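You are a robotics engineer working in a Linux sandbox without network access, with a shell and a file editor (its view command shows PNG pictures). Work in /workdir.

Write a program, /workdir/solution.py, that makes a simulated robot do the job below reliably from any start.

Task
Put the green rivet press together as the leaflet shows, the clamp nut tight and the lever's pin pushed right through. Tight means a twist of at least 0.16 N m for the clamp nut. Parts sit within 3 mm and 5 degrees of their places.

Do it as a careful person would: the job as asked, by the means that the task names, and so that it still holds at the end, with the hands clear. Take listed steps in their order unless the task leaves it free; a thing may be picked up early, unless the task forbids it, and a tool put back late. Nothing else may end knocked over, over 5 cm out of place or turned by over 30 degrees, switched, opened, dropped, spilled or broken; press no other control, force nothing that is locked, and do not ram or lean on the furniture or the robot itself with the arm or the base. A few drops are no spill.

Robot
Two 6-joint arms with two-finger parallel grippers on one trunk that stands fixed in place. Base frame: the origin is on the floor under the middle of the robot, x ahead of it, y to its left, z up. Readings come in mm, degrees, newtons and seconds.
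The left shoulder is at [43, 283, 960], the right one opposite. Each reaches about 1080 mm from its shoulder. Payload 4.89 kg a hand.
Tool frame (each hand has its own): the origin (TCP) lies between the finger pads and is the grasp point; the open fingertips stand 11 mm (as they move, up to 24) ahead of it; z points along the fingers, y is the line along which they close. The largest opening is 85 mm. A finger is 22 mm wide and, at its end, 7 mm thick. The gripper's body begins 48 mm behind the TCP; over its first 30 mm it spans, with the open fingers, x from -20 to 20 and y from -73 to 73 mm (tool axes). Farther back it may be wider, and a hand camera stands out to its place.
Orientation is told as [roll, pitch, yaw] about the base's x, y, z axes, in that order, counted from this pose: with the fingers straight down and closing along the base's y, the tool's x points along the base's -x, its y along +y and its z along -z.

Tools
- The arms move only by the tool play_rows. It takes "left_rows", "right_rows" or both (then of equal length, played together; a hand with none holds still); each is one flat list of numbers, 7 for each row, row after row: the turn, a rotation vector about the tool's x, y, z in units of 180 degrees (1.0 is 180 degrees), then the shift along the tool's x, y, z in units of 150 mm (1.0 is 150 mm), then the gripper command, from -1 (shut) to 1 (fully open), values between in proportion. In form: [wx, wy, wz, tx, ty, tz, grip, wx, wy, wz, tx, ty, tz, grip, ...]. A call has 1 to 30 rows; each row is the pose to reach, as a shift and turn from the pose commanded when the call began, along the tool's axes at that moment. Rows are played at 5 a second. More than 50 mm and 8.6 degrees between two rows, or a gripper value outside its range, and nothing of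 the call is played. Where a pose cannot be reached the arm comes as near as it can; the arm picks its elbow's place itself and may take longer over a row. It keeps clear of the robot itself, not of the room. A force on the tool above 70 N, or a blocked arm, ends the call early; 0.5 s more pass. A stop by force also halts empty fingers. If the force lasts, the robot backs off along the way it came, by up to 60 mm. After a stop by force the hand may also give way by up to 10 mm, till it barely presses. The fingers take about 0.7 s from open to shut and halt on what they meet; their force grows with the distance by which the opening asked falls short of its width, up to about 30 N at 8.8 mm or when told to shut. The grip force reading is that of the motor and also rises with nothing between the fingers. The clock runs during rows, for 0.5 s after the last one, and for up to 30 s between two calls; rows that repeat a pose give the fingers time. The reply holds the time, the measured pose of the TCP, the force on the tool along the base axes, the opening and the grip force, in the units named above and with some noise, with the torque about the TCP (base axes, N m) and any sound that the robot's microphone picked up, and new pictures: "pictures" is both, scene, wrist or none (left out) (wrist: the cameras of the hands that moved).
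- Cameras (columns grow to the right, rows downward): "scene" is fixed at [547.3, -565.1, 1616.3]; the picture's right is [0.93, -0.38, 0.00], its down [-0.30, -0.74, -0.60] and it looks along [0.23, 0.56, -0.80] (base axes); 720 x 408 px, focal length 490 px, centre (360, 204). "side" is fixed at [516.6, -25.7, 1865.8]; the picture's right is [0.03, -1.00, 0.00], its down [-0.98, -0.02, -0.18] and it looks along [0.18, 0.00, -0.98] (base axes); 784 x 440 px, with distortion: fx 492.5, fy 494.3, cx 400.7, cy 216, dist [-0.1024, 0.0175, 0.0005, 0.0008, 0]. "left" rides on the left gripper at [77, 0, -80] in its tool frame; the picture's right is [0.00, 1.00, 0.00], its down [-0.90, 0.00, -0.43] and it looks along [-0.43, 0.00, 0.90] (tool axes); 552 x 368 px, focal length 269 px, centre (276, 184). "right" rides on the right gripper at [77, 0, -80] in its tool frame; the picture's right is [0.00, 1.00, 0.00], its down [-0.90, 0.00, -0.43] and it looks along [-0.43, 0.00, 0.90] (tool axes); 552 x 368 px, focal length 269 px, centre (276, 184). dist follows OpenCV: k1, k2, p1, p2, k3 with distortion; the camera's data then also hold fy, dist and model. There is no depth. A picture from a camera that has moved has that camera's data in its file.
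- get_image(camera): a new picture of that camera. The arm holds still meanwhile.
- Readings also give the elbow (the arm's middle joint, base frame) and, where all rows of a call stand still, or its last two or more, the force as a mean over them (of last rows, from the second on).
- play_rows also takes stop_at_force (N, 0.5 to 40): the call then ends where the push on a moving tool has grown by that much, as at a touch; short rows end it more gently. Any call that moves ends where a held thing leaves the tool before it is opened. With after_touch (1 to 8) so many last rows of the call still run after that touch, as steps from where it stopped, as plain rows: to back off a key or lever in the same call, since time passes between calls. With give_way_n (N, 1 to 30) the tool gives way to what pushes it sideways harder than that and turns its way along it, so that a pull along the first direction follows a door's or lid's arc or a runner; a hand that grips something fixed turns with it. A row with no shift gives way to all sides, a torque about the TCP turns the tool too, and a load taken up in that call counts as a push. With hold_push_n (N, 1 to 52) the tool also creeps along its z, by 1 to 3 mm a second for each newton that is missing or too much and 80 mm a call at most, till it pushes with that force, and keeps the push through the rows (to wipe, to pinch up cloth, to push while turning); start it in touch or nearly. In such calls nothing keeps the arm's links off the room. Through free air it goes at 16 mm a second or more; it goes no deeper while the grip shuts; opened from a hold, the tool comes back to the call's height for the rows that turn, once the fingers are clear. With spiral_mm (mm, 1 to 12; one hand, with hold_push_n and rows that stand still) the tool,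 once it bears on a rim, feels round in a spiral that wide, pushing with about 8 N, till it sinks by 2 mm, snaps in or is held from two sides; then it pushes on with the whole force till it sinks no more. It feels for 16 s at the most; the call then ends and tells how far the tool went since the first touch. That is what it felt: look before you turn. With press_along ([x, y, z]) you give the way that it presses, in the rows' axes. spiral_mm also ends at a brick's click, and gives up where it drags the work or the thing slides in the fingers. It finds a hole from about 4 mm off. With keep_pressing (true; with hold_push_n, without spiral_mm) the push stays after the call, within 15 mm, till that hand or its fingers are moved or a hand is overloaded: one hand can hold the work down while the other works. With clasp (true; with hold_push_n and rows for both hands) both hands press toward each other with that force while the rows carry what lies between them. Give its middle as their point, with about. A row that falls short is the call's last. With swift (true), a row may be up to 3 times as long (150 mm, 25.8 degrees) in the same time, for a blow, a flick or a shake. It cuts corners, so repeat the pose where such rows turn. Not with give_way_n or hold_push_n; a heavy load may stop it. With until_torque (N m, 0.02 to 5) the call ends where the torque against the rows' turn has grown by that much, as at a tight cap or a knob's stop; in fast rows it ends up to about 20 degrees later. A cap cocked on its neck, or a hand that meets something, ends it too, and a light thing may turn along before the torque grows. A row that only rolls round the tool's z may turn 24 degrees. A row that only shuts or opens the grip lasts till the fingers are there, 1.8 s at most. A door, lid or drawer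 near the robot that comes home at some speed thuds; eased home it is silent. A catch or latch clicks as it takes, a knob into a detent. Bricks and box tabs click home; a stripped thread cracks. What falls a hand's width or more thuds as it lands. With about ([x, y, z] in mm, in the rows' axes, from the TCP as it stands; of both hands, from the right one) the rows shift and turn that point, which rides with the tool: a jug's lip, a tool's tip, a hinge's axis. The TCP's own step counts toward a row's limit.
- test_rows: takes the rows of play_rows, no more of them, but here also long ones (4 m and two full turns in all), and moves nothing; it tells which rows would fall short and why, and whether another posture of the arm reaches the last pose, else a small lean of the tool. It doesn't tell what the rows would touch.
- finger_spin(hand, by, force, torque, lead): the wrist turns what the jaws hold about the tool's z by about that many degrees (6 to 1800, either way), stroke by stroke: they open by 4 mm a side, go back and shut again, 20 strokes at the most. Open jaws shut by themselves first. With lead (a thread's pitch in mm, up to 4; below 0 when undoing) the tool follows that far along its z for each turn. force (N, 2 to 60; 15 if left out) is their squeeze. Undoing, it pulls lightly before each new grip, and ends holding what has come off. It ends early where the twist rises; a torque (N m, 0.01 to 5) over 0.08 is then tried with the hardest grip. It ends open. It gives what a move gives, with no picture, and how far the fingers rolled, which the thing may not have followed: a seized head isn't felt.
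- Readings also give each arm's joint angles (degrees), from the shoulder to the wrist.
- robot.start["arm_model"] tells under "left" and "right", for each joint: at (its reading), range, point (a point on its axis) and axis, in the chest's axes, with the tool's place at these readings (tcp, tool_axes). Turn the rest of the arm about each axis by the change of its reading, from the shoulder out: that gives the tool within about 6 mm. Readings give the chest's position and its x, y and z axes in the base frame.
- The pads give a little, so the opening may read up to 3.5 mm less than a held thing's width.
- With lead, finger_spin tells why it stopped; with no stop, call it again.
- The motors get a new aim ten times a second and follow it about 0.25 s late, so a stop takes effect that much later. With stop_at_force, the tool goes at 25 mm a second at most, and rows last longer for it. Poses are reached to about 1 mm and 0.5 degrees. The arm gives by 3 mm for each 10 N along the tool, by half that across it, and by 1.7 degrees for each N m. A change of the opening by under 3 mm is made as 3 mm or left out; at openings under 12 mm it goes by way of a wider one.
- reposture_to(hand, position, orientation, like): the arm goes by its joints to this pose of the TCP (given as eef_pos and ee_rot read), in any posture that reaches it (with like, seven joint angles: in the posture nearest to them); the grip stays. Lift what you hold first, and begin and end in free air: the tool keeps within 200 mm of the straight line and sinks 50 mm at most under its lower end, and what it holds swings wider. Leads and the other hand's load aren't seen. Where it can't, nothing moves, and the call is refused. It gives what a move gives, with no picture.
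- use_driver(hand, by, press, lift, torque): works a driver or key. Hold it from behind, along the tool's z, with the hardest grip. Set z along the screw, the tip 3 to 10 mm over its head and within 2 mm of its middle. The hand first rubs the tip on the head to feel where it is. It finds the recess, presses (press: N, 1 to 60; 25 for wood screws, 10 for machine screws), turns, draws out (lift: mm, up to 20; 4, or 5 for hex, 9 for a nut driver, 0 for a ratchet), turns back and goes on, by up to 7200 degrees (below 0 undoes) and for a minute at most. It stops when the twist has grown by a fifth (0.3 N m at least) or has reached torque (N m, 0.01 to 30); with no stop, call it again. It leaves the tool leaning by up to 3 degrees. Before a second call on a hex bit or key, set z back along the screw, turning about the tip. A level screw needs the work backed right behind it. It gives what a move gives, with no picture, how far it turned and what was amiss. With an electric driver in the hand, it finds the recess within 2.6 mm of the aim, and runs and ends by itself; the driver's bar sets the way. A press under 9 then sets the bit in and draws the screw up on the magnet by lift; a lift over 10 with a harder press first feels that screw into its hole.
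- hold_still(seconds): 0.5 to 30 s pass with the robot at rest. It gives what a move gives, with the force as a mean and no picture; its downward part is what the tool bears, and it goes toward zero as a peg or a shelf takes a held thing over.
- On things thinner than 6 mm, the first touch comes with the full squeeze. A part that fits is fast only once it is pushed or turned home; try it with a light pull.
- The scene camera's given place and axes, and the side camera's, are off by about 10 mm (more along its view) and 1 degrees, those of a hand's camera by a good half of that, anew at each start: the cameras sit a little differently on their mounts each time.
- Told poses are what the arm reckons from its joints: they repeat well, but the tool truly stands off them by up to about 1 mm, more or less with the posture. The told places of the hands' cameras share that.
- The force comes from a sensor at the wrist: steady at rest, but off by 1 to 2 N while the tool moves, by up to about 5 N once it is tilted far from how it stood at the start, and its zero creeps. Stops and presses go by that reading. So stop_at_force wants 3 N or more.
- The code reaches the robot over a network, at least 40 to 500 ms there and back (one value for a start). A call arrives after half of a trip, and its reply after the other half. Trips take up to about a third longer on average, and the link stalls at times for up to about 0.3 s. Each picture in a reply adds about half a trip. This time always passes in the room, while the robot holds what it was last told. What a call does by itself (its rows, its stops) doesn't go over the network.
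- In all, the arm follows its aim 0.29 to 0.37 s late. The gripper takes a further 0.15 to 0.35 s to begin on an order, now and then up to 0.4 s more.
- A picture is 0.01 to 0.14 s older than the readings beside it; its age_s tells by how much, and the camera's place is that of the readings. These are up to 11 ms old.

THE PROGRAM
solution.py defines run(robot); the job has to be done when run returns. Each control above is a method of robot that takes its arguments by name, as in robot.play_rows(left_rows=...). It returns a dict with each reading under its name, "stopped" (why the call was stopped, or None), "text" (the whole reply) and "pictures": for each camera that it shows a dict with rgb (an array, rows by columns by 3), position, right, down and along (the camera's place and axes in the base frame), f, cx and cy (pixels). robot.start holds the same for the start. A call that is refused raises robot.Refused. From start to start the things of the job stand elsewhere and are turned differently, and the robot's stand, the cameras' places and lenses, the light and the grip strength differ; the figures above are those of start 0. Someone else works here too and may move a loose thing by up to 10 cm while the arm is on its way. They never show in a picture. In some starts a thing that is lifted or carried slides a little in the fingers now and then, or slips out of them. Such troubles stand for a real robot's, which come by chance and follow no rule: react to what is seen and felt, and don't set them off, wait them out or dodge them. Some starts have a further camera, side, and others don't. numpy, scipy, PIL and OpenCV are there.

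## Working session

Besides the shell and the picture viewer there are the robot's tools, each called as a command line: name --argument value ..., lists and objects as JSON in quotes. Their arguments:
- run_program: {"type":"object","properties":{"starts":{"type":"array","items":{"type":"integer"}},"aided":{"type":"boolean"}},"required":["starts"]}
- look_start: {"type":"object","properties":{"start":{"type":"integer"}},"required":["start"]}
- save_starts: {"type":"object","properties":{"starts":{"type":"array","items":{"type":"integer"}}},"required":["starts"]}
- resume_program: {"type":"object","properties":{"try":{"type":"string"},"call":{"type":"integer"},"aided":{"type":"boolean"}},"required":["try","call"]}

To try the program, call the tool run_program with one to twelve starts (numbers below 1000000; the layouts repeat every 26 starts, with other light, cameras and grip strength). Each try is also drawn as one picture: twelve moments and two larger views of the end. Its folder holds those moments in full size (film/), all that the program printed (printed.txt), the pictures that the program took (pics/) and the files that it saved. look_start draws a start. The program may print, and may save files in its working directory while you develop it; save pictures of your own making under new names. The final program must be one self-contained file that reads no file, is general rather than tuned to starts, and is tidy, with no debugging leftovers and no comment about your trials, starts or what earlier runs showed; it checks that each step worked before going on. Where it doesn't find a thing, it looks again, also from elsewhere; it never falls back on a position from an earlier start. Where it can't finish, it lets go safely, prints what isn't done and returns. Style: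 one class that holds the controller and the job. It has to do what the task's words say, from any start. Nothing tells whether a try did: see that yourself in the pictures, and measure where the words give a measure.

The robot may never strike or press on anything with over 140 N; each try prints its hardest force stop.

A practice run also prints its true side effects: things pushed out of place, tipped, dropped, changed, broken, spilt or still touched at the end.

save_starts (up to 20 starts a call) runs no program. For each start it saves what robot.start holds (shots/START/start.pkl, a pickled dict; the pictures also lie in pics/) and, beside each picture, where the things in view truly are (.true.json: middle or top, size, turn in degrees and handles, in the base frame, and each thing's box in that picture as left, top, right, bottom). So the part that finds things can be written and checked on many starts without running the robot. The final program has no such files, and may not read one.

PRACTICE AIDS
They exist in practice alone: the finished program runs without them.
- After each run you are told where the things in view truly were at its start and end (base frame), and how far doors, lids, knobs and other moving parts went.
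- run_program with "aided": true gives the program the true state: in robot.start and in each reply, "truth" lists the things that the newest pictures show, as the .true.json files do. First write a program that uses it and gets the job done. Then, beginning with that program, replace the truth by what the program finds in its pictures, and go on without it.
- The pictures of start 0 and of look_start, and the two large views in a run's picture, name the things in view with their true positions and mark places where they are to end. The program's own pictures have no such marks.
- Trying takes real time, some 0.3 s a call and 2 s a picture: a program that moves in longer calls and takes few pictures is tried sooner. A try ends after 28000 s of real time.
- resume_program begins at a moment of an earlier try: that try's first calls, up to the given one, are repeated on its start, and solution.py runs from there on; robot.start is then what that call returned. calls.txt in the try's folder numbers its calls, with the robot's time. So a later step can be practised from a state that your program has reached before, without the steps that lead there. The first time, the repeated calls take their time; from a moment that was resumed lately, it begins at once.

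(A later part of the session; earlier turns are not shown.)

```bash
cd /workdir && wc -l src/*.py && cat tools/build.sh && cat src/1_shapes.py src/2_motion.py
```

```text
  455 src/1_shapes.py
  136 src/2_motion.py
  152 src/3_planning.py
  404 src/4_vision.py
  454 src/5_job.py
 1601 total
#!/bin/bash
# build.sh final | dev [state.pkl]
cd /workdir
cat src/1_*.py src/2_*.py src/3_*.py src/4_*.py src/5_*.py > solution.py
if [ "$1" = dev ]; then
  cat tools/dev.py >> solution.py
  if [ -n "$2" ]; then python -c "
import sys,re,base64,zlib
print('import base64,zlib; RESUME=zlib.decompress(base64.b64decode(%r)); RESUME_AT=%d'%(base64.b64encode(zlib.compress(open('$2','rb').read())).decode(),int(re.findall(r'state(\d+)','$2')[0])))" >> solution.py
  else echo "RESUME=None" >> solution.py; fi
fi
python -c "import solution" && wc -l solution.py
"""Puts the green rivet press together with a two-armed robot.

Lengths are in mm, angles in degrees, forces in N. A pose is a 4x4 matrix.
The things are found by fitting their known shapes to the hand cameras' pictures.
"""
from contextlib import suppress
from functools import lru_cache
from itertools import product, takewhile
from types import SimpleNamespace

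import cv2
import numpy as np
from scipy.spatial import ConvexHull, cKDTree
from scipy.spatial.transform import Rotation


# ---------------------------------------------------------------- poses

def shift(*offset):
    pose = np.eye(4)
    pose[:3, 3] = np.ravel(offset)
    return pose


def spin(vector):
    """The rotation about a vector by its length in degrees."""
    pose = np.eye(4)
    pose[:3, :3] = cv2.Rodrigues(np.radians(np.array(vector, float)))[0]
    return pose


def turn(axis, angle):
    return spin(np.eye(3)['xyz'.index(axis)] * angle)


def spin_of(pose):
    return np.degrees(Rotation.from_matrix(pose[:3, :3]).as_rotvec())


def about(point, rotation):
    return shift(point) @ rotation @ shift(-np.asarray(point, float))


def apply(pose, points):
    return np.asarray(points, float) @ pose[:3, :3].T + pose[:3, 3]


def invert(pose):
    return np.linalg.inv(pose)


def length(vectors):
    return np.linalg.norm(vectors, axis=-1)


def unit(vectors):
    return vectors / (length(vectors)[..., None] + 1e-12)


def bearing(vector):
    return np.degrees(np.arctan2(vector[1], vector[0]))


def wrap(angle):
    return (angle + 180) % 360 - 180


def swing(start, end):
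    """The rotation vector of the shortest turn from one direction to another."""
    axis = np.cross(start, end)
    return unit(axis) * np.degrees(np.arctan2(length(axis), np.dot(start, end)))


def nudge(twist):
    return shift(twist[:3]) @ spin(twist[3:])


def flat_poses(places):
    """Poses for rows of x, y and yaw."""
    poses = np.tile(np.eye(4), (len(places), 1, 1))
    poses[:, :3, :3] = Rotation.from_euler('z', places[:, 2:], degrees=True).as_matrix()
    poses[:, :2, 3] = places[:, :2]
    return poses


def attitude(yaw, lean=0):
    """The tool with its camera at the back and its fingers leaning from straight down toward the yaw."""
    return turn('z', yaw) @ turn('y', 180 - lean)


# ---------------------------------------------------------------- shapes

def polygon(radius, sides):
    angles = 2 * np.pi * np.arange(sides) / sides
    return radius * np.column_stack([np.cos(angles), np.sin(angles)])


def prism(colour, outline, low, high, edges='lsh', at=np.eye(4), radius=None, bore=None):
    """A convex solid, drawn out along z. Of its edges the low, side or high ones show in a picture."""
    outline = np.array(outline, float)
    outline = outline[ConvexHull(outline).vertices]
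    normals = unit(np.roll(outline, -1, 0) - outline)[:, ::-1] * [1, -1]
    walls = np.column_stack([normals, np.zeros(len(normals)), -(normals * outline).sum(1)])
    planes = np.vstack([walls, [0, 0, -1, low], [0, 0, 1, -high]])
    corners = [np.column_stack([outline, np.full(len(outline), z)]) for z in (low, high)]
    return SimpleNamespace(colour=colour, planes=planes @ invert(at), normals=normals, edges=edges, at=at,
                           corners=[apply(at, c) for c in corners], outline=outline, low=low, high=high,
                           radius=radius, bore=bore)


def box(colour, xs, ys, zs, **more):
    return prism(colour, [(x, y) for x in xs for y in ys], *zs, **more)


def rod(colour, radius, low, high, **more):
    return prism(colour, polygon(radius, 16), low, high, radius=radius, **more)


def stroke(start, end, step):
    """Points along a line, each with the line's direction."""
    count = max(2, int(length(end - start) / step))
    share = (np.arange(count)[:, None] + 1) / (count + 1)
    return np.hstack([start + share * (end - start), np.tile(unit(end - start), (count, 1))])


def circle(at, radius, step):
    around = np.pad(polygon(1, max(12, int(2 * np.pi * radius / step))), ((0, 0), (0, 1)))
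    return np.hstack([apply(at, radius * around), np.cross([0, 0, 1], around) @ at[:3, :3].T])


def surface(solid, step):
    """Points spread over a solid's faces, each with the face's normal."""
    def spread(low, high):
        return np.linspace(low, high, 2 * int(np.ceil((high - low) / step)) + 1)[1::2]

    found = []
    for start, end, normal in zip(solid.outline, np.roll(solid.outline, -1, 0), solid.normals):
        found += [(*(start + unit(end - start) * far), z, *normal, 0)
                  for far in spread(0, length(end - start)) for z in spread(solid.low, solid.high)]
    for x in spread(solid.outline[:, 0].min(), solid.outline[:, 0].max()):
        for y in spread(solid.outline[:, 1].min(), solid.outline[:, 1].max()):
            if (((x, y) - solid.outline) * solid.normals).sum(1).max() < 0 and np.hypot(x, y) >= (solid.bore or 0):
                found += [(x, y, solid.low, 0, 0, -1), (x, y, solid.high, 0, 0, 1)]
    found = np.array(found)
    return np.hstack([apply(solid.at, found[:, :3]), found[:, 3:] @ solid.at[:3, :3].T])


def shape(solids, holes=(), step=2.0, ribbed=False):
    """Gathers solids, the most eye-catching first, into a shape with points on its edges and surface.

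    Of a ribbed shape only the silhouette is to be trusted."""
    edges = [circle(at, radius, step) for at, radius in holes]
    for solid in solids:
        for side, z, corners in zip('lh', (solid.low, solid.high), solid.corners):
            if side in solid.edges and solid.radius:
                edges.append(circle(solid.at @ shift(0, 0, z), solid.radius, step))
            elif side in solid.edges:
                edges += [stroke(a, b, step) for a, b in zip(corners, np.roll(corners, 1, 0))]
            if side in solid.edges and solid.bore:
                edges.append(circle(solid.at @ shift(0, 0, z), solid.bore, step))
        if 's' in solid.edges and not solid.radius:
            edges += [stroke(a, b, step) for a, b in zip(*solid.corners)]
    skins = [surface(solid, 1.5 * step) for solid in solids]
    skin = np.vstack(skins)
    colours = np.concatenate([np.full(len(points), COLOURS.index(solid.colour))
                              for solid, points in zip(solids, skins)])
    outside = distance(solids, skin[:, :3] + 0.5 * skin[:, 3:]) > 0
    corners = np.vstack([c for solid in solids for c in solid.corners])
    first = solids[0]
    wider = first.outline + (3 + 2 * step) * unit(first.normals + np.roll(first.normals, 1, 0))
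    wider = np.column_stack([wider, np.full(len(wider), first.high)])
    halo = np.vstack([stroke(a, b, 4 * step) for a, b in zip(wider, np.roll(wider, 1, 0))])
    halo = np.hstack([apply(first.at, halo[:, :3]), np.cross([0, 0, 1], halo[:, 3:]) @ first.at[:3, :3].T])
    middle = (corners.min(0) + corners.max(0)) / 2
    return SimpleNamespace(solids=solids, edges=edges, skin=skin[outside], colours=colours[outside], step=step,
                           corners=corners, halo=halo, middle=middle, ribbed=ribbed,
                           span=length(corners - middle).max(),
                           cloud=np.vstack([skin[outside, :3], corners] + [e[::2, :3] for e in edges]))


def distance(solids, points):
    """How far each point lies outside the solids, never too much; below zero inside."""
    return np.min([(solid.planes[:, :3] @ points.T + solid.planes[:, 3:]).max(0) for solid in solids], axis=0)


def screened(solids, points, eye, grow):
    """Tells of each point whether one of the solids stands between it and the eye."""
    hidden = np.zeros(len(points), bool)
    for solid in solids:
        near = solid.planes[:, :3] @ points.T + solid.planes[:, 3:] - grow
        far = solid.planes[:, :3] @ eye[:, None] + solid.planes[:, 3:] - grow
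        crossing = near / (near - far + 1e-12)
        enters = np.where(near > far, crossing, 0).max(0)
        leaves = np.where(near > far, 1, crossing).min(0)
        hidden |= np.maximum(enters, 0) < np.minimum(leaves, 1)
    return hidden


def outline_of(form, eye):
    """Points and directions on a shape's edges and round sides as seen from the eye, and their edges' numbers."""
    edges = list(form.edges)
    for solid in form.solids:
        if solid.radius and 's' in solid.edges:
            local = apply(invert(solid.at), eye)
            opening = np.arccos(min(1, solid.radius / (length(local[:2]) + 1e-9)))
            for angle in np.arctan2(local[1], local[0]) + np.array([opening, -opening]):
                x, y = solid.radius * np.cos(angle), solid.radius * np.sin(angle)
                edges.append(stroke(*apply(solid.at, [(x, y, solid.low), (x, y, solid.high)]), form.step))
    if form.ribbed:
        edges = [edge[~screened(form.solids, 2 * edge[:, :3] - eye, eye, -0.25)] for edge in edges]
    numbers = np.repeat(np.arange(len(edges)), [len(edge) for edge in edges])
    edges = np.vstack(edges)
    return edges[:, :3], edges[:, 3:], numbers


COLOURS = ('bench', 'wood', 'green', 'brass', 'blue', 'red', 'black', 'steel', 'paper')
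ALONG_X = turn('y', 90)
ALONG_Y = turn('x', -90)
FORK = 12.75
HANDLE = 11.85
PLATE = 20

SHAPES = {
    'base': shape(
        [box('green', (-50, 140), (-50, 50), (-PLATE, 0)),
         rod('steel', 12.5, 0, 87, edges='s'), rod('steel', 10.5, 87, 89, edges=''),
         rod('steel', 4, 89, 109, edges='h'), rod('steel', 4, 0, 78, edges='s', at=shift(-30, 0, 0))],
        [(shift(100, 0, 0), 6.25)], step=3),
    'block': shape(
        [box('wood', (-25, 85), (-22, 22), (-50, 0))], [(shift(60, 0, 0), 8)], step=3),
    'cradle': shape(
        [box('wood', (-55, 55), (-14, 14), (0, 8))]
        + [box('wood', (x - 7, x + 7), ys, (8, 16)) for x in (-48, 48) for ys in ((-14, -6.4), (6.4, 14))]),
    'leaflet': shape(
        [box('paper', (0, 297), (-210, 210), (-2, 0), edges='h', at=turn('y', -63)),
         prism('paper', [(3, 0), (135, -260), (193, 0)], -208, 208, edges='', at=ALONG_Y)], step=10),
    'die': shape(
        [rod('brass', 10.95, 14.1, 32.6), rod('brass', 9.5, 32.6, 34.3, edges='h'),
         rod('brass', 5.8, 1, 14.1, edges='ls'), rod('brass', 4.8, 0, 1, edges='')], step=1.5),
    'guard': shape(
        [rod('brass', 22, 0, 18, edges='sh', bore=18.3), rod('brass', 22, 0, 5, edges='l', bore=11.6)]),
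    'collar': shape(
        [rod('black', 18.85, 0, 60.2, bore=12.9)]),
    'head': shape(
        [box('green', (-42, 120), (-21, 21), (0, 30)),
         box('green', (52, 74), (-FORK, -5.75), (30, 92.5), edges='sh'),
         box('green', (52, 74), (5.75, FORK), (30, 92.5), edges='sh')],
        [(shift(0, 0, 30), 12.9), (shift(-30, 0, 30), 4.6), (shift(100, 0, 32), 12)]
        + [(shift(63, y, 82) @ ALONG_Y, 4.5) for y in (-FORK, FORK)], step=2.5),
    'nut': shape(
        [rod('black', 20.5, 4, 16, bore=4.2), rod('black', 16, 0, 4, edges='l')]),
    'spring': shape(
        [rod('blue', 10.65, 1.4, 29.2, bore=8.2), rod('blue', 8.5, 0, 30, edges='')], step=1.5, ribbed=True),
    'ram': shape(
        [rod('steel', 13.9, 82.1, 93.1), rod('steel', 13, 93.1, 94.2, edges='h'),
         rod('steel', 6.9, 12, 82.1, edges='s'), rod('steel', 6, 8, 12, edges=''),
         rod('brass', 5.4, 0.8, 8, edges='ls'), rod('brass', 4.6, 0, 1, edges='')]),
    'lever': shape(
        [rod('red', HANDLE, 126, 210, edges='ls', at=ALONG_X), rod('red', 9, 210, 215.5, edges='h', at=ALONG_X),
         box('steel', (-10.1, 129), (-4.9, 4.9), (-8.7, 8.7))],
        [(shift(0, y, 0) @ ALONG_Y, 4.6) for y in (-4.9, 4.9)], step=2.5),
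    'pin': shape(
        [prism('brass', polygon(9.15, 6), -25.8, 0), rod('steel', 4, 0, 28, edges='s'),
         rod('steel', 3.1, 28, 31.5, edges='h')], step=1.2),
}


def fingertip(gap):
    """How far the fingertips stand ahead of the grasp point."""
    return np.sqrt(57 ** 2 - (gap / 2 - 5.2) ** 2) - 32.1


@lru_cache(maxsize=None)
def hand_solids(gap):
    """The hand in its tool frame: two pads first, then fingers, links, body and camera."""
    inner, tip = gap / 2, fingertip(gap)
    outlines = [
        (11, [(inner, tip), (inner + 7.5, tip), (inner + 7.5, tip - 38), (inner, tip - 38)]),
        (11, [(inner + 7, tip - 2), (inner + 14, tip - 5), (inner + 16, tip - 38), (inner + 7, tip - 38)]),
        (15, [(inner + 2, tip - 38), (inner + 33, tip - 38), (max(70, inner + 33), -62), (50, -92), (12, -92)]),
        (20, [(inner + 2, tip - 40), (inner + 14, tip - 40), (inner + 14, tip - 52), (30, -80), (8, -80), (8, -52)])]
    sideways = ALONG_X @ turn('z', 90)
    fingers = [prism('black', np.array(outline) * (side, 1), -width, width, at=sideways)
               for width, outline in outlines for side in (1, -1)]
    return fingers + [box('black', (-20, 20), (-42, 42), (-80, -48)),
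                      prism('black', polygon(45, 12), -200, -78),
                      box('black', (30, 100), (-22, 22), (-118, -74))]


@lru_cache(maxsize=None)
def hand_corners(gap):
    return np.vstack([corners for solid in hand_solids(gap) for corners in solid.corners])


@lru_cache(maxsize=None)
def hand_cloud(gap):
    return np.vstack([hand_corners(gap)] + [surface(solid, 12)[:, :3] for solid in hand_solids(gap)])


# ---------------------------------------------------------------- pictures

def ramp(values, low, high):
    return np.clip((values - low) / (high - low), 0, 1)


def colour_maps(rgb, bench):
    """For each of COLOURS, how much each pixel looks like it, judged against the bench's colour."""
    red, green, blue = cv2.split(np.log((cv2.GaussianBlur(rgb, (0, 0), 0.9) + 8) / (bench + 8)))
    vivid = np.clip(0.35 + 2.2 * np.log((bench[0] + 8) / (bench[2] + 8)), 0.7, 1.25)
    warm, cool, light = (red - green) / vivid, (blue - green) / vivid, (red + green + blue) / 3
    maps = {'blue': ramp(cool, 0.28, 0.48) * ramp(-warm, 0.2, 0.35), 'red': ramp(warm, 0.3, 0.55)}
    maps['green'] = ramp(-warm - 0.4 * np.maximum(cool, 0), 0.08, 0.22) * (1 - maps['blue'])
    maps['brass'] = ramp(-cool - 0.15 * np.maximum(-light, 0), 0.25, 0.55) * (1 - maps['red'])
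    plain = 1 - np.max(list(maps.values()), axis=0)
    grey = ramp(cool - warm, 0.09, 0.22)
    maps['black'] = plain * np.maximum(grey * ramp(-light, 0.05, 0.3), ramp(-light, 0.8, 1.2))
    maps['steel'] = maps['paper'] = plain * grey * ramp(light, -0.25, 0)
    maps['bench'] = plain * (1 - grey) * ramp(light, -1.0, -0.6)
    slope = np.hypot(cv2.Sobel(light, cv2.CV_32F, 1, 0), cv2.Sobel(light, cv2.CV_32F, 0, 1))
    maps['wood'] = plain * ramp(slope, 0.1, 0.5)
    return np.array([maps[colour] for colour in COLOURS], np.float16)


def nearest_edges(image, pixels, normals, reach):
    """Along each normal, the way to the most telling edge within reach, and that edge's strength."""
    if not len(pixels):
        return np.zeros((2, 0))
    way = np.arange(-reach - 1.5, reach + 1.51, 0.25)
    profile = 0
    for aside in (-0.8, 0, 0.8):
        spots = (pixels + aside * normals[:, ::-1] * [1, -1])[:, None] + normals[:, None] * way[:, None]
        profile = profile + cv2.remap(image, spots.astype(np.float32), None, cv2.INTER_CUBIC,
                                      borderMode=cv2.BORDER_REPLICATE) / 3
    slope, way = length(profile[:, 4:] - profile[:, :-4]), way[3:-3]
    before, peak, after = slope[:, :-2], slope[:, 1:-1], slope[:, 2:]
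    worth = peak * ((peak >= before) & (peak > after)) * np.exp(-0.8 * (way / reach) ** 2)
    best = np.arange(len(pixels)), worth.argmax(1)
    bend = np.minimum(before[best] - 2 * peak[best] + after[best], -1e-6)
    found = worth[best] > 0
    return found * (way[best[1]] + 0.125 * (before[best] - after[best]) / bend), found * peak[best]


def robust_step(jacobian, found, slack, strain, reach, most=np.inf):
    """The change that best lays the edges on those found, outliers aside, and the share that then fits.

    As the errors along an edge go together, a picture counts for no more than the most points."""
    misses = np.concatenate([edges.misses for edges in found])
    weights = np.concatenate([edges.weights for edges in found])
    say = np.concatenate([edges.weights / max(1, edges.weights.sum() / most) for edges in found])
    stiffness, scale, step = np.power(slack, -2.0), max(0.4, reach / 4), np.zeros(len(slack))
    for _ in range(8):
        trust = say / (scale ** 2 + (misses - jacobian @ step) ** 2) / 3
        step = np.linalg.solve(jacobian.T @ (jacobian * trust[:, None]) + np.diag(stiffness),
                               jacobian.T @ (trust * misses) - stiffness * strain)
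    hits = np.minimum(2 * weights, 1) * (abs(misses - jacobian @ step) < 0.8)
    shares = np.concatenate([edges.shares for edges in found])
    return step, hits @ shares / (shares.sum() + found[0].wanted)


def leverage(found, frame):
    """How matched edge points move across their edges as they are shifted and turned in a frame."""
    pull = found.pull @ frame[:3, :3]
    return np.hstack([pull, np.radians(np.cross(apply(invert(frame), found.points), pull))])


def camera_pose(shot):
    pose = shift(shot['position'])
    pose[:3, :3] = Rotation.from_matrix(np.transpose([shot['right'], shot['down'], shot['along']])).as_matrix()
    return pose


# ---------------------------------------------------------------- the job

def seat(parent, pose, depth, way=(0, 0, -1), search=polygon(1.8, 6)):
    """A part's place on its parent, the way that it goes in there, and how far before it may first touch.

    The search lists the sideways offsets at which to try again if it meets a rim."""
    way = unit(np.array(way, float))
    across = np.array([0, 1, 0] if way[0] else [1, 0, 0])
    return SimpleNamespace(parent=parent, pose=pose, depth=depth, way=way,
                           search=np.array(search) @ [across, np.cross(way, across)])


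def grip(point, width, across=None, cost=0, lean=10, leeway=60, facing=(0, 0, 0)):
    """Where the pads close on a part, and along which of its axes; with none, across its round side.

    To fit the part, the hand has to lean about that much and face that way along it, so as to see its leading end."""
    return SimpleNamespace(point=point, width=width, across=across, cost=cost, lean=lean, leeway=leeway, facing=facing)


def spare(point, width, across=None, cost=2):
    """A grip that serves only to shift a part about on the bench."""
    return grip(point, width, across, cost, leeway=0)


def rest(roll=0, pitch=0, height=0):
    """The attitude in which a part may rest, and how high over the bench."""
    return turn('y', pitch) @ turn('x', roll), height


SEATS = {
    'die': seat('base', shift(100, 0, -14), 14),
    'guard': seat('base', shift(100, 0, 0), 20),
    'collar': seat('base', shift(0, 0, 0), 109),
    'head': seat('base', shift(0, 0, 60), 49),
    'nut': seat('base', shift(0, 0, 98.5), 10.5, search=np.vstack([polygon(1.3, 6), polygon(2.4, 10)])),
    'spring': seat('head', shift(100, 0, 30), 2),
    'ram': seat('head', shift(100, 0, -22), 82,
                search=np.vstack([polygon(1.8, 6)] + [(far, (0, 0)) for far in polygon(4, 8)])),
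    'lever': seat('head', shift(63, 0, 82) @ turn('y', -4), 21.5, way=(-4, 0, -1),
                  search=[(side * far, 0) for far in (1.1, 2.2, 0.5, 1.6, 3) for side in (1, -1)]),
    'pin': seat('head', shift(63, -FORK, 82) @ ALONG_Y, 32, way=(0, 1, 0),
                search=np.vstack([polygon(1.6, 6), polygon(2.8, 10)])),
}
GRIPS = {
    'die': [grip((0, 0, 26), 22), spare((0, 0, 20), 22), spare((0, 0, 17), 34, 2)],
    'guard': [grip((0, 0, 11), 44), spare((0, 0, 6), 44)],
    'collar': [grip((0, 0, 51), 38), spare((0, 0, 30), 60, 2)],
    'head': [grip((28, 0, 19), 42, 1), grip((63, 0, 78), 25.5, 1, cost=3), spare((63, 0, 78), 22, 0)],
    'nut': [grip((0, 0, 11), 41), spare((0, 0, 6), 41)],
    'spring': [grip((0, 0, 22), 22), spare((0, 0, 15), 30, 2)],
    'ram': [grip((0, 0, 88), 28), spare((0, 0, 66), 14)],
    'lever': [grip((108, 0, 1), 10, 1, lean=20, leeway=11, facing=(-1, 0, 0)),
              grip((90, 0, 1), 10, 1, cost=1, lean=25, leeway=6, facing=(-1, 0, 0)),
              spare((75, 0, 1), 10, 1), spare((55, 0, 1), 10, 1), spare((142, 0, 0), 23.4, cost=5)],
    'pin': [grip((0, 0, -14), 18, lean=15, facing=(0, 0, 1)), spare((0, 0, 15), 8), spare((0, 0, 3), 58, 2)],
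}
RESTS = {name: [rest()] for name in SEATS}
RESTS.update(die=[rest(height=36)], lever=[rest(pitch=-1.1), rest(pitch=3.2, height=0.3)], pin=[rest(90)])
STOPS = {name: [rest(), rest(90)] for name in SEATS}
STOPS.update(head=[rest()], ram=[rest(84.75), rest()], lever=[rest(pitch=-1.1)], pin=[rest(90)])
FALLS = {
    'die': [rest(), rest(90), rest(180)],
    'guard': [rest(90), rest(180)],
    'collar': [rest(90)],
    'head': [rest(90), rest(-90)],
    'nut': [rest(90), rest(180)],
    'spring': [rest(90)],
    'ram': [rest(84.75), rest(180)],
    'lever': [rest(90, -2.7)],
    'pin': [rest()],
}
ROUND = ('die', 'guard', 'collar', 'nut', 'spring', 'ram', 'pin')
PLAINEST_FIRST = ('head', 'lever', 'collar', 'guard', 'spring', 'nut', 'die', 'ram', 'pin')
REVERSIBLE = ('collar', 'spring')
HANDS = ('left', 'right')
WIDE = 85
LONGEST_STRETCH = 812
STEEPEST = -0.57
PICTURE_WORTH = 30
EDGE_WORTH = 14
PITCH = 1.25
TIGHT = 0.23
LEVER_DROOP = 2.2
BACKLASH = 0.35


class RivetPress:
    """The controller and the job. A step that goes wrong raises RuntimeError and is then tried afresh."""

    def __init__(self, robot):
        start = robot.start
        self.robot, self.reply = robot, start
        self.troubles = RuntimeError, ValueError, robot.Refused
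        self.shoulder = {hand: np.add(start['chest position'], start['arm_model'][hand]['point'][0])
                         for hand in HANDS}
        self.aim = {hand: self.tool(hand) for hand in HANDS}
        self.opening = dict.fromkeys(HANDS, WIDE)
        self.held = {}
        self.mount = {hand: invert(self.tool(hand)) @ camera_pose(start['pictures'][hand]) for hand in HANDS}
        self.mount_error = {hand: np.eye(4) for hand in HANDS}
        self.bench_colour = {}
        self.bench = None
        self.views = []
        self.where = {}
        self.last_seen = {}
        self.handled = set()
        self.mishaps = dict.fromkeys(SEATS, 0)
        self.done = set()

    # ------------------------------------------------------------ moving

    def tool(self, hand):
        roll, pitch, yaw = self.reply[hand + '_ee_rot']
        return shift(self.reply[hand + '_eef_pos']) @ turn('z', yaw) @ turn('y', pitch) @ turn('x', roll) @ attitude(0)

    def gap(self, hand):
        return self.reply[hand + '_finger_gap']

    def posture(self, hand, pose):
        """How far the arm is stretched and its wrist rolled at a pose, and where its wrist joints then are."""
        wrist = apply(pose, (0, 0, -242))
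        arm, side = wrist - self.shoulder[hand], np.sign(self.shoulder[hand][1])
        heading = bearing(arm) + side * np.degrees(np.arcsin(134.3 / length(arm[:2])))
        ahead, aside = turn('z', heading)[:3, :2].T
        link = unit(np.cross(pose[:3, 2], aside))
        bend = arm - 100 * link
        roll = bearing([-pose[:3, 0] @ link, pose[:3, 1] @ link])
        return SimpleNamespace(stretch=np.hypot(bend @ ahead, bend[2]), roll=roll, yaw=heading - roll,
                               joints=wrist + [0 * link, -100 * link, 127 * side * aside - 100 * link])

    def within_reach(self, hand, pose):
        """The pose, drawn toward the shoulder as far as the arm's length demands."""
        inward = unit((self.shoulder[hand] - pose[:3, 3]) * [1, 1, 0])
        return shift(1.1 * inward * max(0, self.posture(hand, pose).stretch - LONGEST_STRETCH)) @ pose

    def route(self, hand, start, end, pace=35, twirl=7):
        """Poses from one to another in even steps; the wrist turns the way that its joint allows."""
        ends = []
        for pose in (start, end):
            tilt, near = swing([0, 0, -1], pose[:3, 2]), self.posture(hand, pose).yaw
            yaw = bearing(-(spin(-tilt) @ pose)[:3, 0])
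            ends.append(np.array([*pose[:3, 3], *tilt, near + wrap(yaw - near)]))
        change = ends[1] - ends[0]
        count = int(max(length(change[:3]) / pace, (length(change[3:6]) + abs(change[6])) / twirl)) + 1
        return [shift(at[:3]) @ spin(at[3:6]) @ attitude(at[6]) for at in np.linspace(*ends, count + 1)[1:]]

    def follow(self, hand, poses, **options):
        """Plays poses as rows and tells whether they ran to their end."""
        while poses:
            steps = [invert(self.aim[hand]) @ pose for pose in poses[:30]]
            steps = list(takewhile(lambda step: length(spin_of(step)) < 160, steps))
            rows = [float(value) for step in steps
                    for value in (*spin_of(step) / 180, *step[:3, 3] / 150, 2 * self.opening[hand] / WIDE - 1)]
            self.reply = self.robot.play_rows(**{hand + '_rows': rows}, **options)
            strayed = self.reply['stopped'] or 'hold_push_n' in options
            self.aim[hand] = self.tool(hand) if strayed else poses[len(steps) - 1]
            if hand in self.held:
                self.where[self.held[hand].name] = self.tool(hand) @ invert(self.held[hand].grip)
            if self.reply['stopped']:
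                return False
            poses = poses[len(steps):]
        return True

    def move(self, hand, goal, pace=35, twirl=7, **options):
        return self.follow(hand, self.route(hand, self.aim[hand], goal, pace, twirl) + [goal], **options)

    def move_by(self, hand, offset, **options):
        return self.move(hand, shift(offset) @ self.aim[hand], **options)

    def set_fingers(self, hand, opening):
        self.opening[hand] = min(opening, WIDE)
        self.follow(hand, [self.aim[hand]] * 3)

    def settle(self, hand, goal):
        """Moves a short way through free air and makes up for any sag or drift."""
        for _ in range(3):
            self.move(hand, goal, pace=15)
            miss = invert(goal) @ self.tool(hand)
            if length(miss[:3, 3]) < 0.8 and length(spin_of(miss)) < 0.5:
                return
            self.aim[hand] = self.tool(hand)
        if length(miss[:3, 3]) > 3:
            raise RuntimeError(f'the {hand} hand does not get to where it should')

    def travel(self, hand, goal):
        """Goes to a pose over all that is in the way, no higher than needed."""
        start, cloud, ways = self.aim[hand], self.obstacles(hand), []
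        gap = round(self.held[hand].width if hand in self.held else self.opening[hand])

        def room(poses):
            return min(self.clearance(hand, pose, gap, cloud, self.held.get(hand)) for pose in poses)

        for height in max(start[2, 3], goal[2, 3]) + np.arange(0, 260, 20):
            corners = [start] + [shift(0, 0, height - end[2, 3]) @ end for end in (start, goal)] + [goal]
            up, across, down = ([self.within_reach(hand, pose) for pose in self.route(hand, *leg, pace=25)]
                                for leg in zip(corners, corners[1:]))
            ways.append((min(room(across), 15 * room(up[2:] + down), 18), up + across + down))
            if ways[-1][0] >= 18:
                break
        margin, poses = max(ways, key=lambda way: way[0])
        if margin < 1:
            raise RuntimeError(f'there is no free way for the {hand} hand')
        if not self.follow(hand, poses):
            raise RuntimeError(f'the {hand} hand was stopped on its way')
        self.settle(hand, goal)

    def park(self, hand, *work):
        """Takes a hand out of the way of the other and of its work; a loaded one stays over the bench."""
        spot, side = self.shoulder[hand] + [460, 0, 100], np.sign(self.shoulder[hand][1])
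        if hand in self.held:
            busy = max(side * pose[1, 3] for pose in (self.aim[self.other(hand)], *work))
            spot = self.bench.outline[:, 0].min() + 140, side * np.clip(busy + 300, 355, 560), self.bench.high + 200
        if length(self.aim[hand][:3, 3] - spot) > 10:
            self.travel(hand, shift(spot) @ attitude(0))

    def other(self, hand):
        return HANDS[1 - HANDS.index(hand)]

    def free_hands(self):
        return [hand for hand in HANDS if hand not in self.held]
```

```bash
cd /workdir && cat src/3_planning.py
```

```text
    # ------------------------------------------------------------ planning

    def obstacles(self, hand=None, without=None):
        """Points on all that a hand has to keep clear of, each with an extra margin."""
        skipped = (without, hand in self.held and self.held[hand].name)
        clouds = [(apply(pose, SHAPES[name].cloud), 12 if name == 'leaflet' else 0)
                  for name, pose in self.where.items() if name not in skipped]
        if hand:
            clouds.append((apply(self.aim[self.other(hand)], hand_cloud(round(self.gap(self.other(hand))))), 6))
        return np.vstack([np.pad(points, ((0, 0), (0, 1)), constant_values=margin) for points, margin in clouds])

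    def clearance(self, hand, pose, gap, cloud, load=None):
        """How near the hand, its wrist and its load come to the bench or to a point of the cloud; 40 at most."""
        bodies = [(hand_solids(gap), hand_corners(gap), pose)]
        if load:
            bodies.append((SHAPES[load.name].solids, SHAPES[load.name].corners, pose @ invert(load.grip)))
        room = [40]
        for solids, corners, frame in bodies:
            points = apply(invert(frame), cloud[:, :3])
            near = np.maximum(corners.min(0) - points, points - corners.max(0)).max(1) < 40 + cloud[:, 3]
            room.append((distance(solids, points[near]) - cloud[near, 3]).min(initial=40))
            room.append(3 * (apply(frame, corners)[:, 2].min() - self.bench.high) - 2 if self.bench else 40)
        joints = self.posture(hand, pose).joints
        high = cloud[cloud[:, 2] > joints[:, 2].min() - 110]
        room.append((length(high[:, None, :3] - joints) - high[:, 3:]).min(initial=200) - 66)
        return min(room)

    def bother(self, hand, pose, way_out, gaps, cloud):
        """What speaks against gripping or letting go at a pose that is reached along a way; inf if it can't be."""
        postures = [self.posture(hand, shift(share * way_out) @ pose) for share in (0, 1)]
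        stretch, roll = max(p.stretch for p in postures), max(abs(p.roll) for p in postures)
        if stretch > LONGEST_STRETCH - 6 or roll > 165:
            return np.inf
        room = self.clearance(hand, pose, gaps[0], cloud)
        for share in np.linspace(0, 1, 2 + int(length(way_out) / 25)):
            if room > 1.2:
                room = min(room, self.clearance(hand, shift(share * way_out) @ pose, gaps[1], cloud))
        if room <= 1.2:
            return np.inf
        return 6 / room + max(0, stretch - 770) / 20 + (roll / 160) ** 2 / 2 + 6 * abs(pose[2, 1])

    def grasps(self, name, pose):
        """The ways to take a thing at a pose, the most natural first; after a mishap, in a looser order."""
        found, axis, readings = [], pose[:3, 0 if name == 'lever' else 2], [pose]
        whims = np.random.default_rng(self.mishaps[name])
        if name in REVERSIBLE and abs(axis[2]) < 0.9:
            readings.append(pose @ about(SHAPES[name].middle, turn('x', 180)))
        for spot, held in product(GRIPS[name], readings):
            centre, standing = apply(held, spot.point), spot.across is None and abs(axis[2]) > 0.9
            if spot.across is None:
                yaws = range(0, 360, 15) if standing else bearing(axis) + np.array([0, 180])
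            else:
                across = held[:3, spot.across]
                held = about(centre, spin(swing(across, across * [1, 1, 0]))) @ held
                yaws = bearing(across) + np.array([90, -90]) if abs(across[2]) < 0.3 else []
            for yaw, lean, bite in product(yaws, (10, 15, 0, 20, 30, 40, 45, -10, -20, -30, -45), (7, 5.5, 4, 2.5)):
                ahead = bite if standing and abs(lean) < 40 else bite - 8 * abs(np.sin(np.radians(lean)))
                tool = shift(centre) @ attitude(yaw, lean) @ shift(0, 0, ahead - fingertip(spot.width))
                averted = turn('z', yaw)[:3, 0] @ pose[:3, :3] @ spot.facing < -0.5
                found.append(SimpleNamespace(
                    name=name, width=spot.width, grip=invert(held) @ tool, reach=invert(pose) @ tool,
                    cost=spot.cost + abs(lean - spot.lean) / 20 + (7 - bite) ** 2 / 10
                    + 3 * whims.random() * min(self.mishaps[name], 2),
                    fitting=abs(lean - spot.lean) < spot.leeway and not averted))
        return sorted(found, key=lambda grasp: grasp.cost)

    def taking(self, hand, grasp, pose, cloud):
        """The bother of taking a thing by a grasp, and how far to open the fingers for it."""
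        own = apply(invert(grasp.reach), SHAPES[grasp.name].cloud)
        width = round(grasp.width)
        options = [(np.inf, WIDE)]
        if distance(hand_solids(width)[4:], own).min() > 1.5:
            options = [(self.bother(hand, pose @ grasp.reach, np.array([0, 0, 55]), (width, width + play), cloud)
                        + 8 / play, width + play) for play in (18, 9)]
        return min(options)

    def best_goal(self, hand, hold, width, goals, way_out, cloud, known):
        """Of the poses at which a thing may be set, the one that suits the hand's hold best, after its bother."""
        options, width, tools = [(np.inf, None)], round(width), goals @ hold
        downward = tools[:, 2, 2] < STEEPEST
        for goal, tool in zip(goals[downward], tools[downward]):
            key = (hand, width, *tool[:3].round(1).ravel())
            if key not in known:
                known[key] = self.bother(hand, tool, way_out, (width, width + 9), cloud)
            options.append((known[key], goal))
        return min(options, key=lambda option: option[0])

    def plan(self, name, pose, hands, stops=None, takings=None):
        """The best hand and grasp to take a part from a pose to its place or else to one of the stops, or None."""
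        goals, way_out = self.places(name) if stops is None else (stops, np.array([0, 0, 55]))
        cloud, known, best = self.obstacles(without=name), {}, SimpleNamespace(cost=1000)
        takings = {} if takings is None else takings
        for (number, grasp), hand in product(enumerate(self.grasps(name, pose)), hands):
            if (grasp.cost + 1 > best.cost or (stops is None and not grasp.fitting)
                    or (goals @ grasp.grip)[:, 2, 2].min() > STEEPEST):
                continue
            if (number, hand) not in takings:
                takings[number, hand] = self.taking(hand, grasp, pose, cloud)
            taking, opening = takings[number, hand]
            if grasp.cost + taking + 0.2 < best.cost:
                setting, goal = self.best_goal(hand, grasp.grip, grasp.width, goals, way_out, cloud, known)
                if grasp.cost + taking + setting < best.cost:
                    best = SimpleNamespace(**{**vars(grasp), 'cost': grasp.cost + taking + setting},
                                           hand=hand, goal=goal, opening=opening, final=stops is None)
        return best if best.cost < 1000 else None

    def places(self, name):
        """The poses in which a part sits right, and the way out from there to where it is lined up."""
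        place, parent = SEATS[name], self.where[SEATS[name].parent]
        poses = [parent @ place.pose @ turn('z', angle) for angle in range(0, 360, 15 if name in ROUND else 360)]
        return np.array(poses), -parent[:3, :3] @ place.way * (place.depth + 7)

    def free_spots(self, name, near):
        """Points on the bench with room all round for a thing and a hand, the nearest to a point first."""
        spots = np.mgrid[400:1200:30, -600:600:30, 1:2].reshape(3, -1).T
        spots = spots[distance([self.bench], spots * [1, 1, 0] + [0, 0, 300]) < -45 - SHAPES[name].span / 2, :2]
        room = cKDTree(self.obstacles(without=name)[:, :2]).query(spots)[0] - SHAPES[name].span
        order = np.argsort(length(spots - near[:2]) + 8 * np.maximum(0, 50 - room))
        chosen = []
        for spot in spots[order][room[order] > 15]:
            if all(length(spot - other) > 70 for other in chosen):
                chosen.append(spot)
        return chosen[:6]

    def on_bench(self, name, resting, spot, yaw):
        pose = turn('z', yaw) @ resting @ shift(-SHAPES[name].middle)
        return shift(*spot, self.bench.high - apply(pose, SHAPES[name].corners)[:, 2].min()) @ pose

    def relay(self, name, hands):
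        """A plan to shift a part on the bench, best to where one of the hands gets it to its place; or None."""
        goal, takings, makeshift = self.places(name)[0][0], {}, None
        spots = self.free_spots(name, goal[:3, 3] * [0.8, 0.5, 0])
        for (resting, _), spot in product(STOPS[name], spots):
            upright = name in ROUND and resting[2, 2] > 0.9
            heading = bearing(goal[:3, 0]) if name not in ROUND else 90
            for yaw in [0] if upright else heading + np.array([0, 45, -45, 90, -90, 180]):
                stop = self.on_bench(name, resting, spot, yaw)
                stops = np.array([stop @ turn('z', angle) for angle in range(0, 360, 30 if name in ROUND else 360)])
                first = self.plan(name, self.where[name], self.free_hands(), stops, takings)
                if first and self.plan(name, first.goal, hands):
                    return first
                makeshift = makeshift or first
        return makeshift

    def make_room(self, name):
        """A plan to take away the loose part that lies nearest to this one, or None."""
        tree = cKDTree(apply(self.where[name], SHAPES[name].cloud))
        loose = (set(SEATS) & set(self.where)) - self.done - {name} - {load.name for load in self.held.values()}
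        _, nearest = min([(60, '')] + [(tree.query(apply(self.where[other], SHAPES[other].cloud))[0].min(), other)
                                       for other in loose])
        return self.relay(nearest, HANDS) if nearest else None
```

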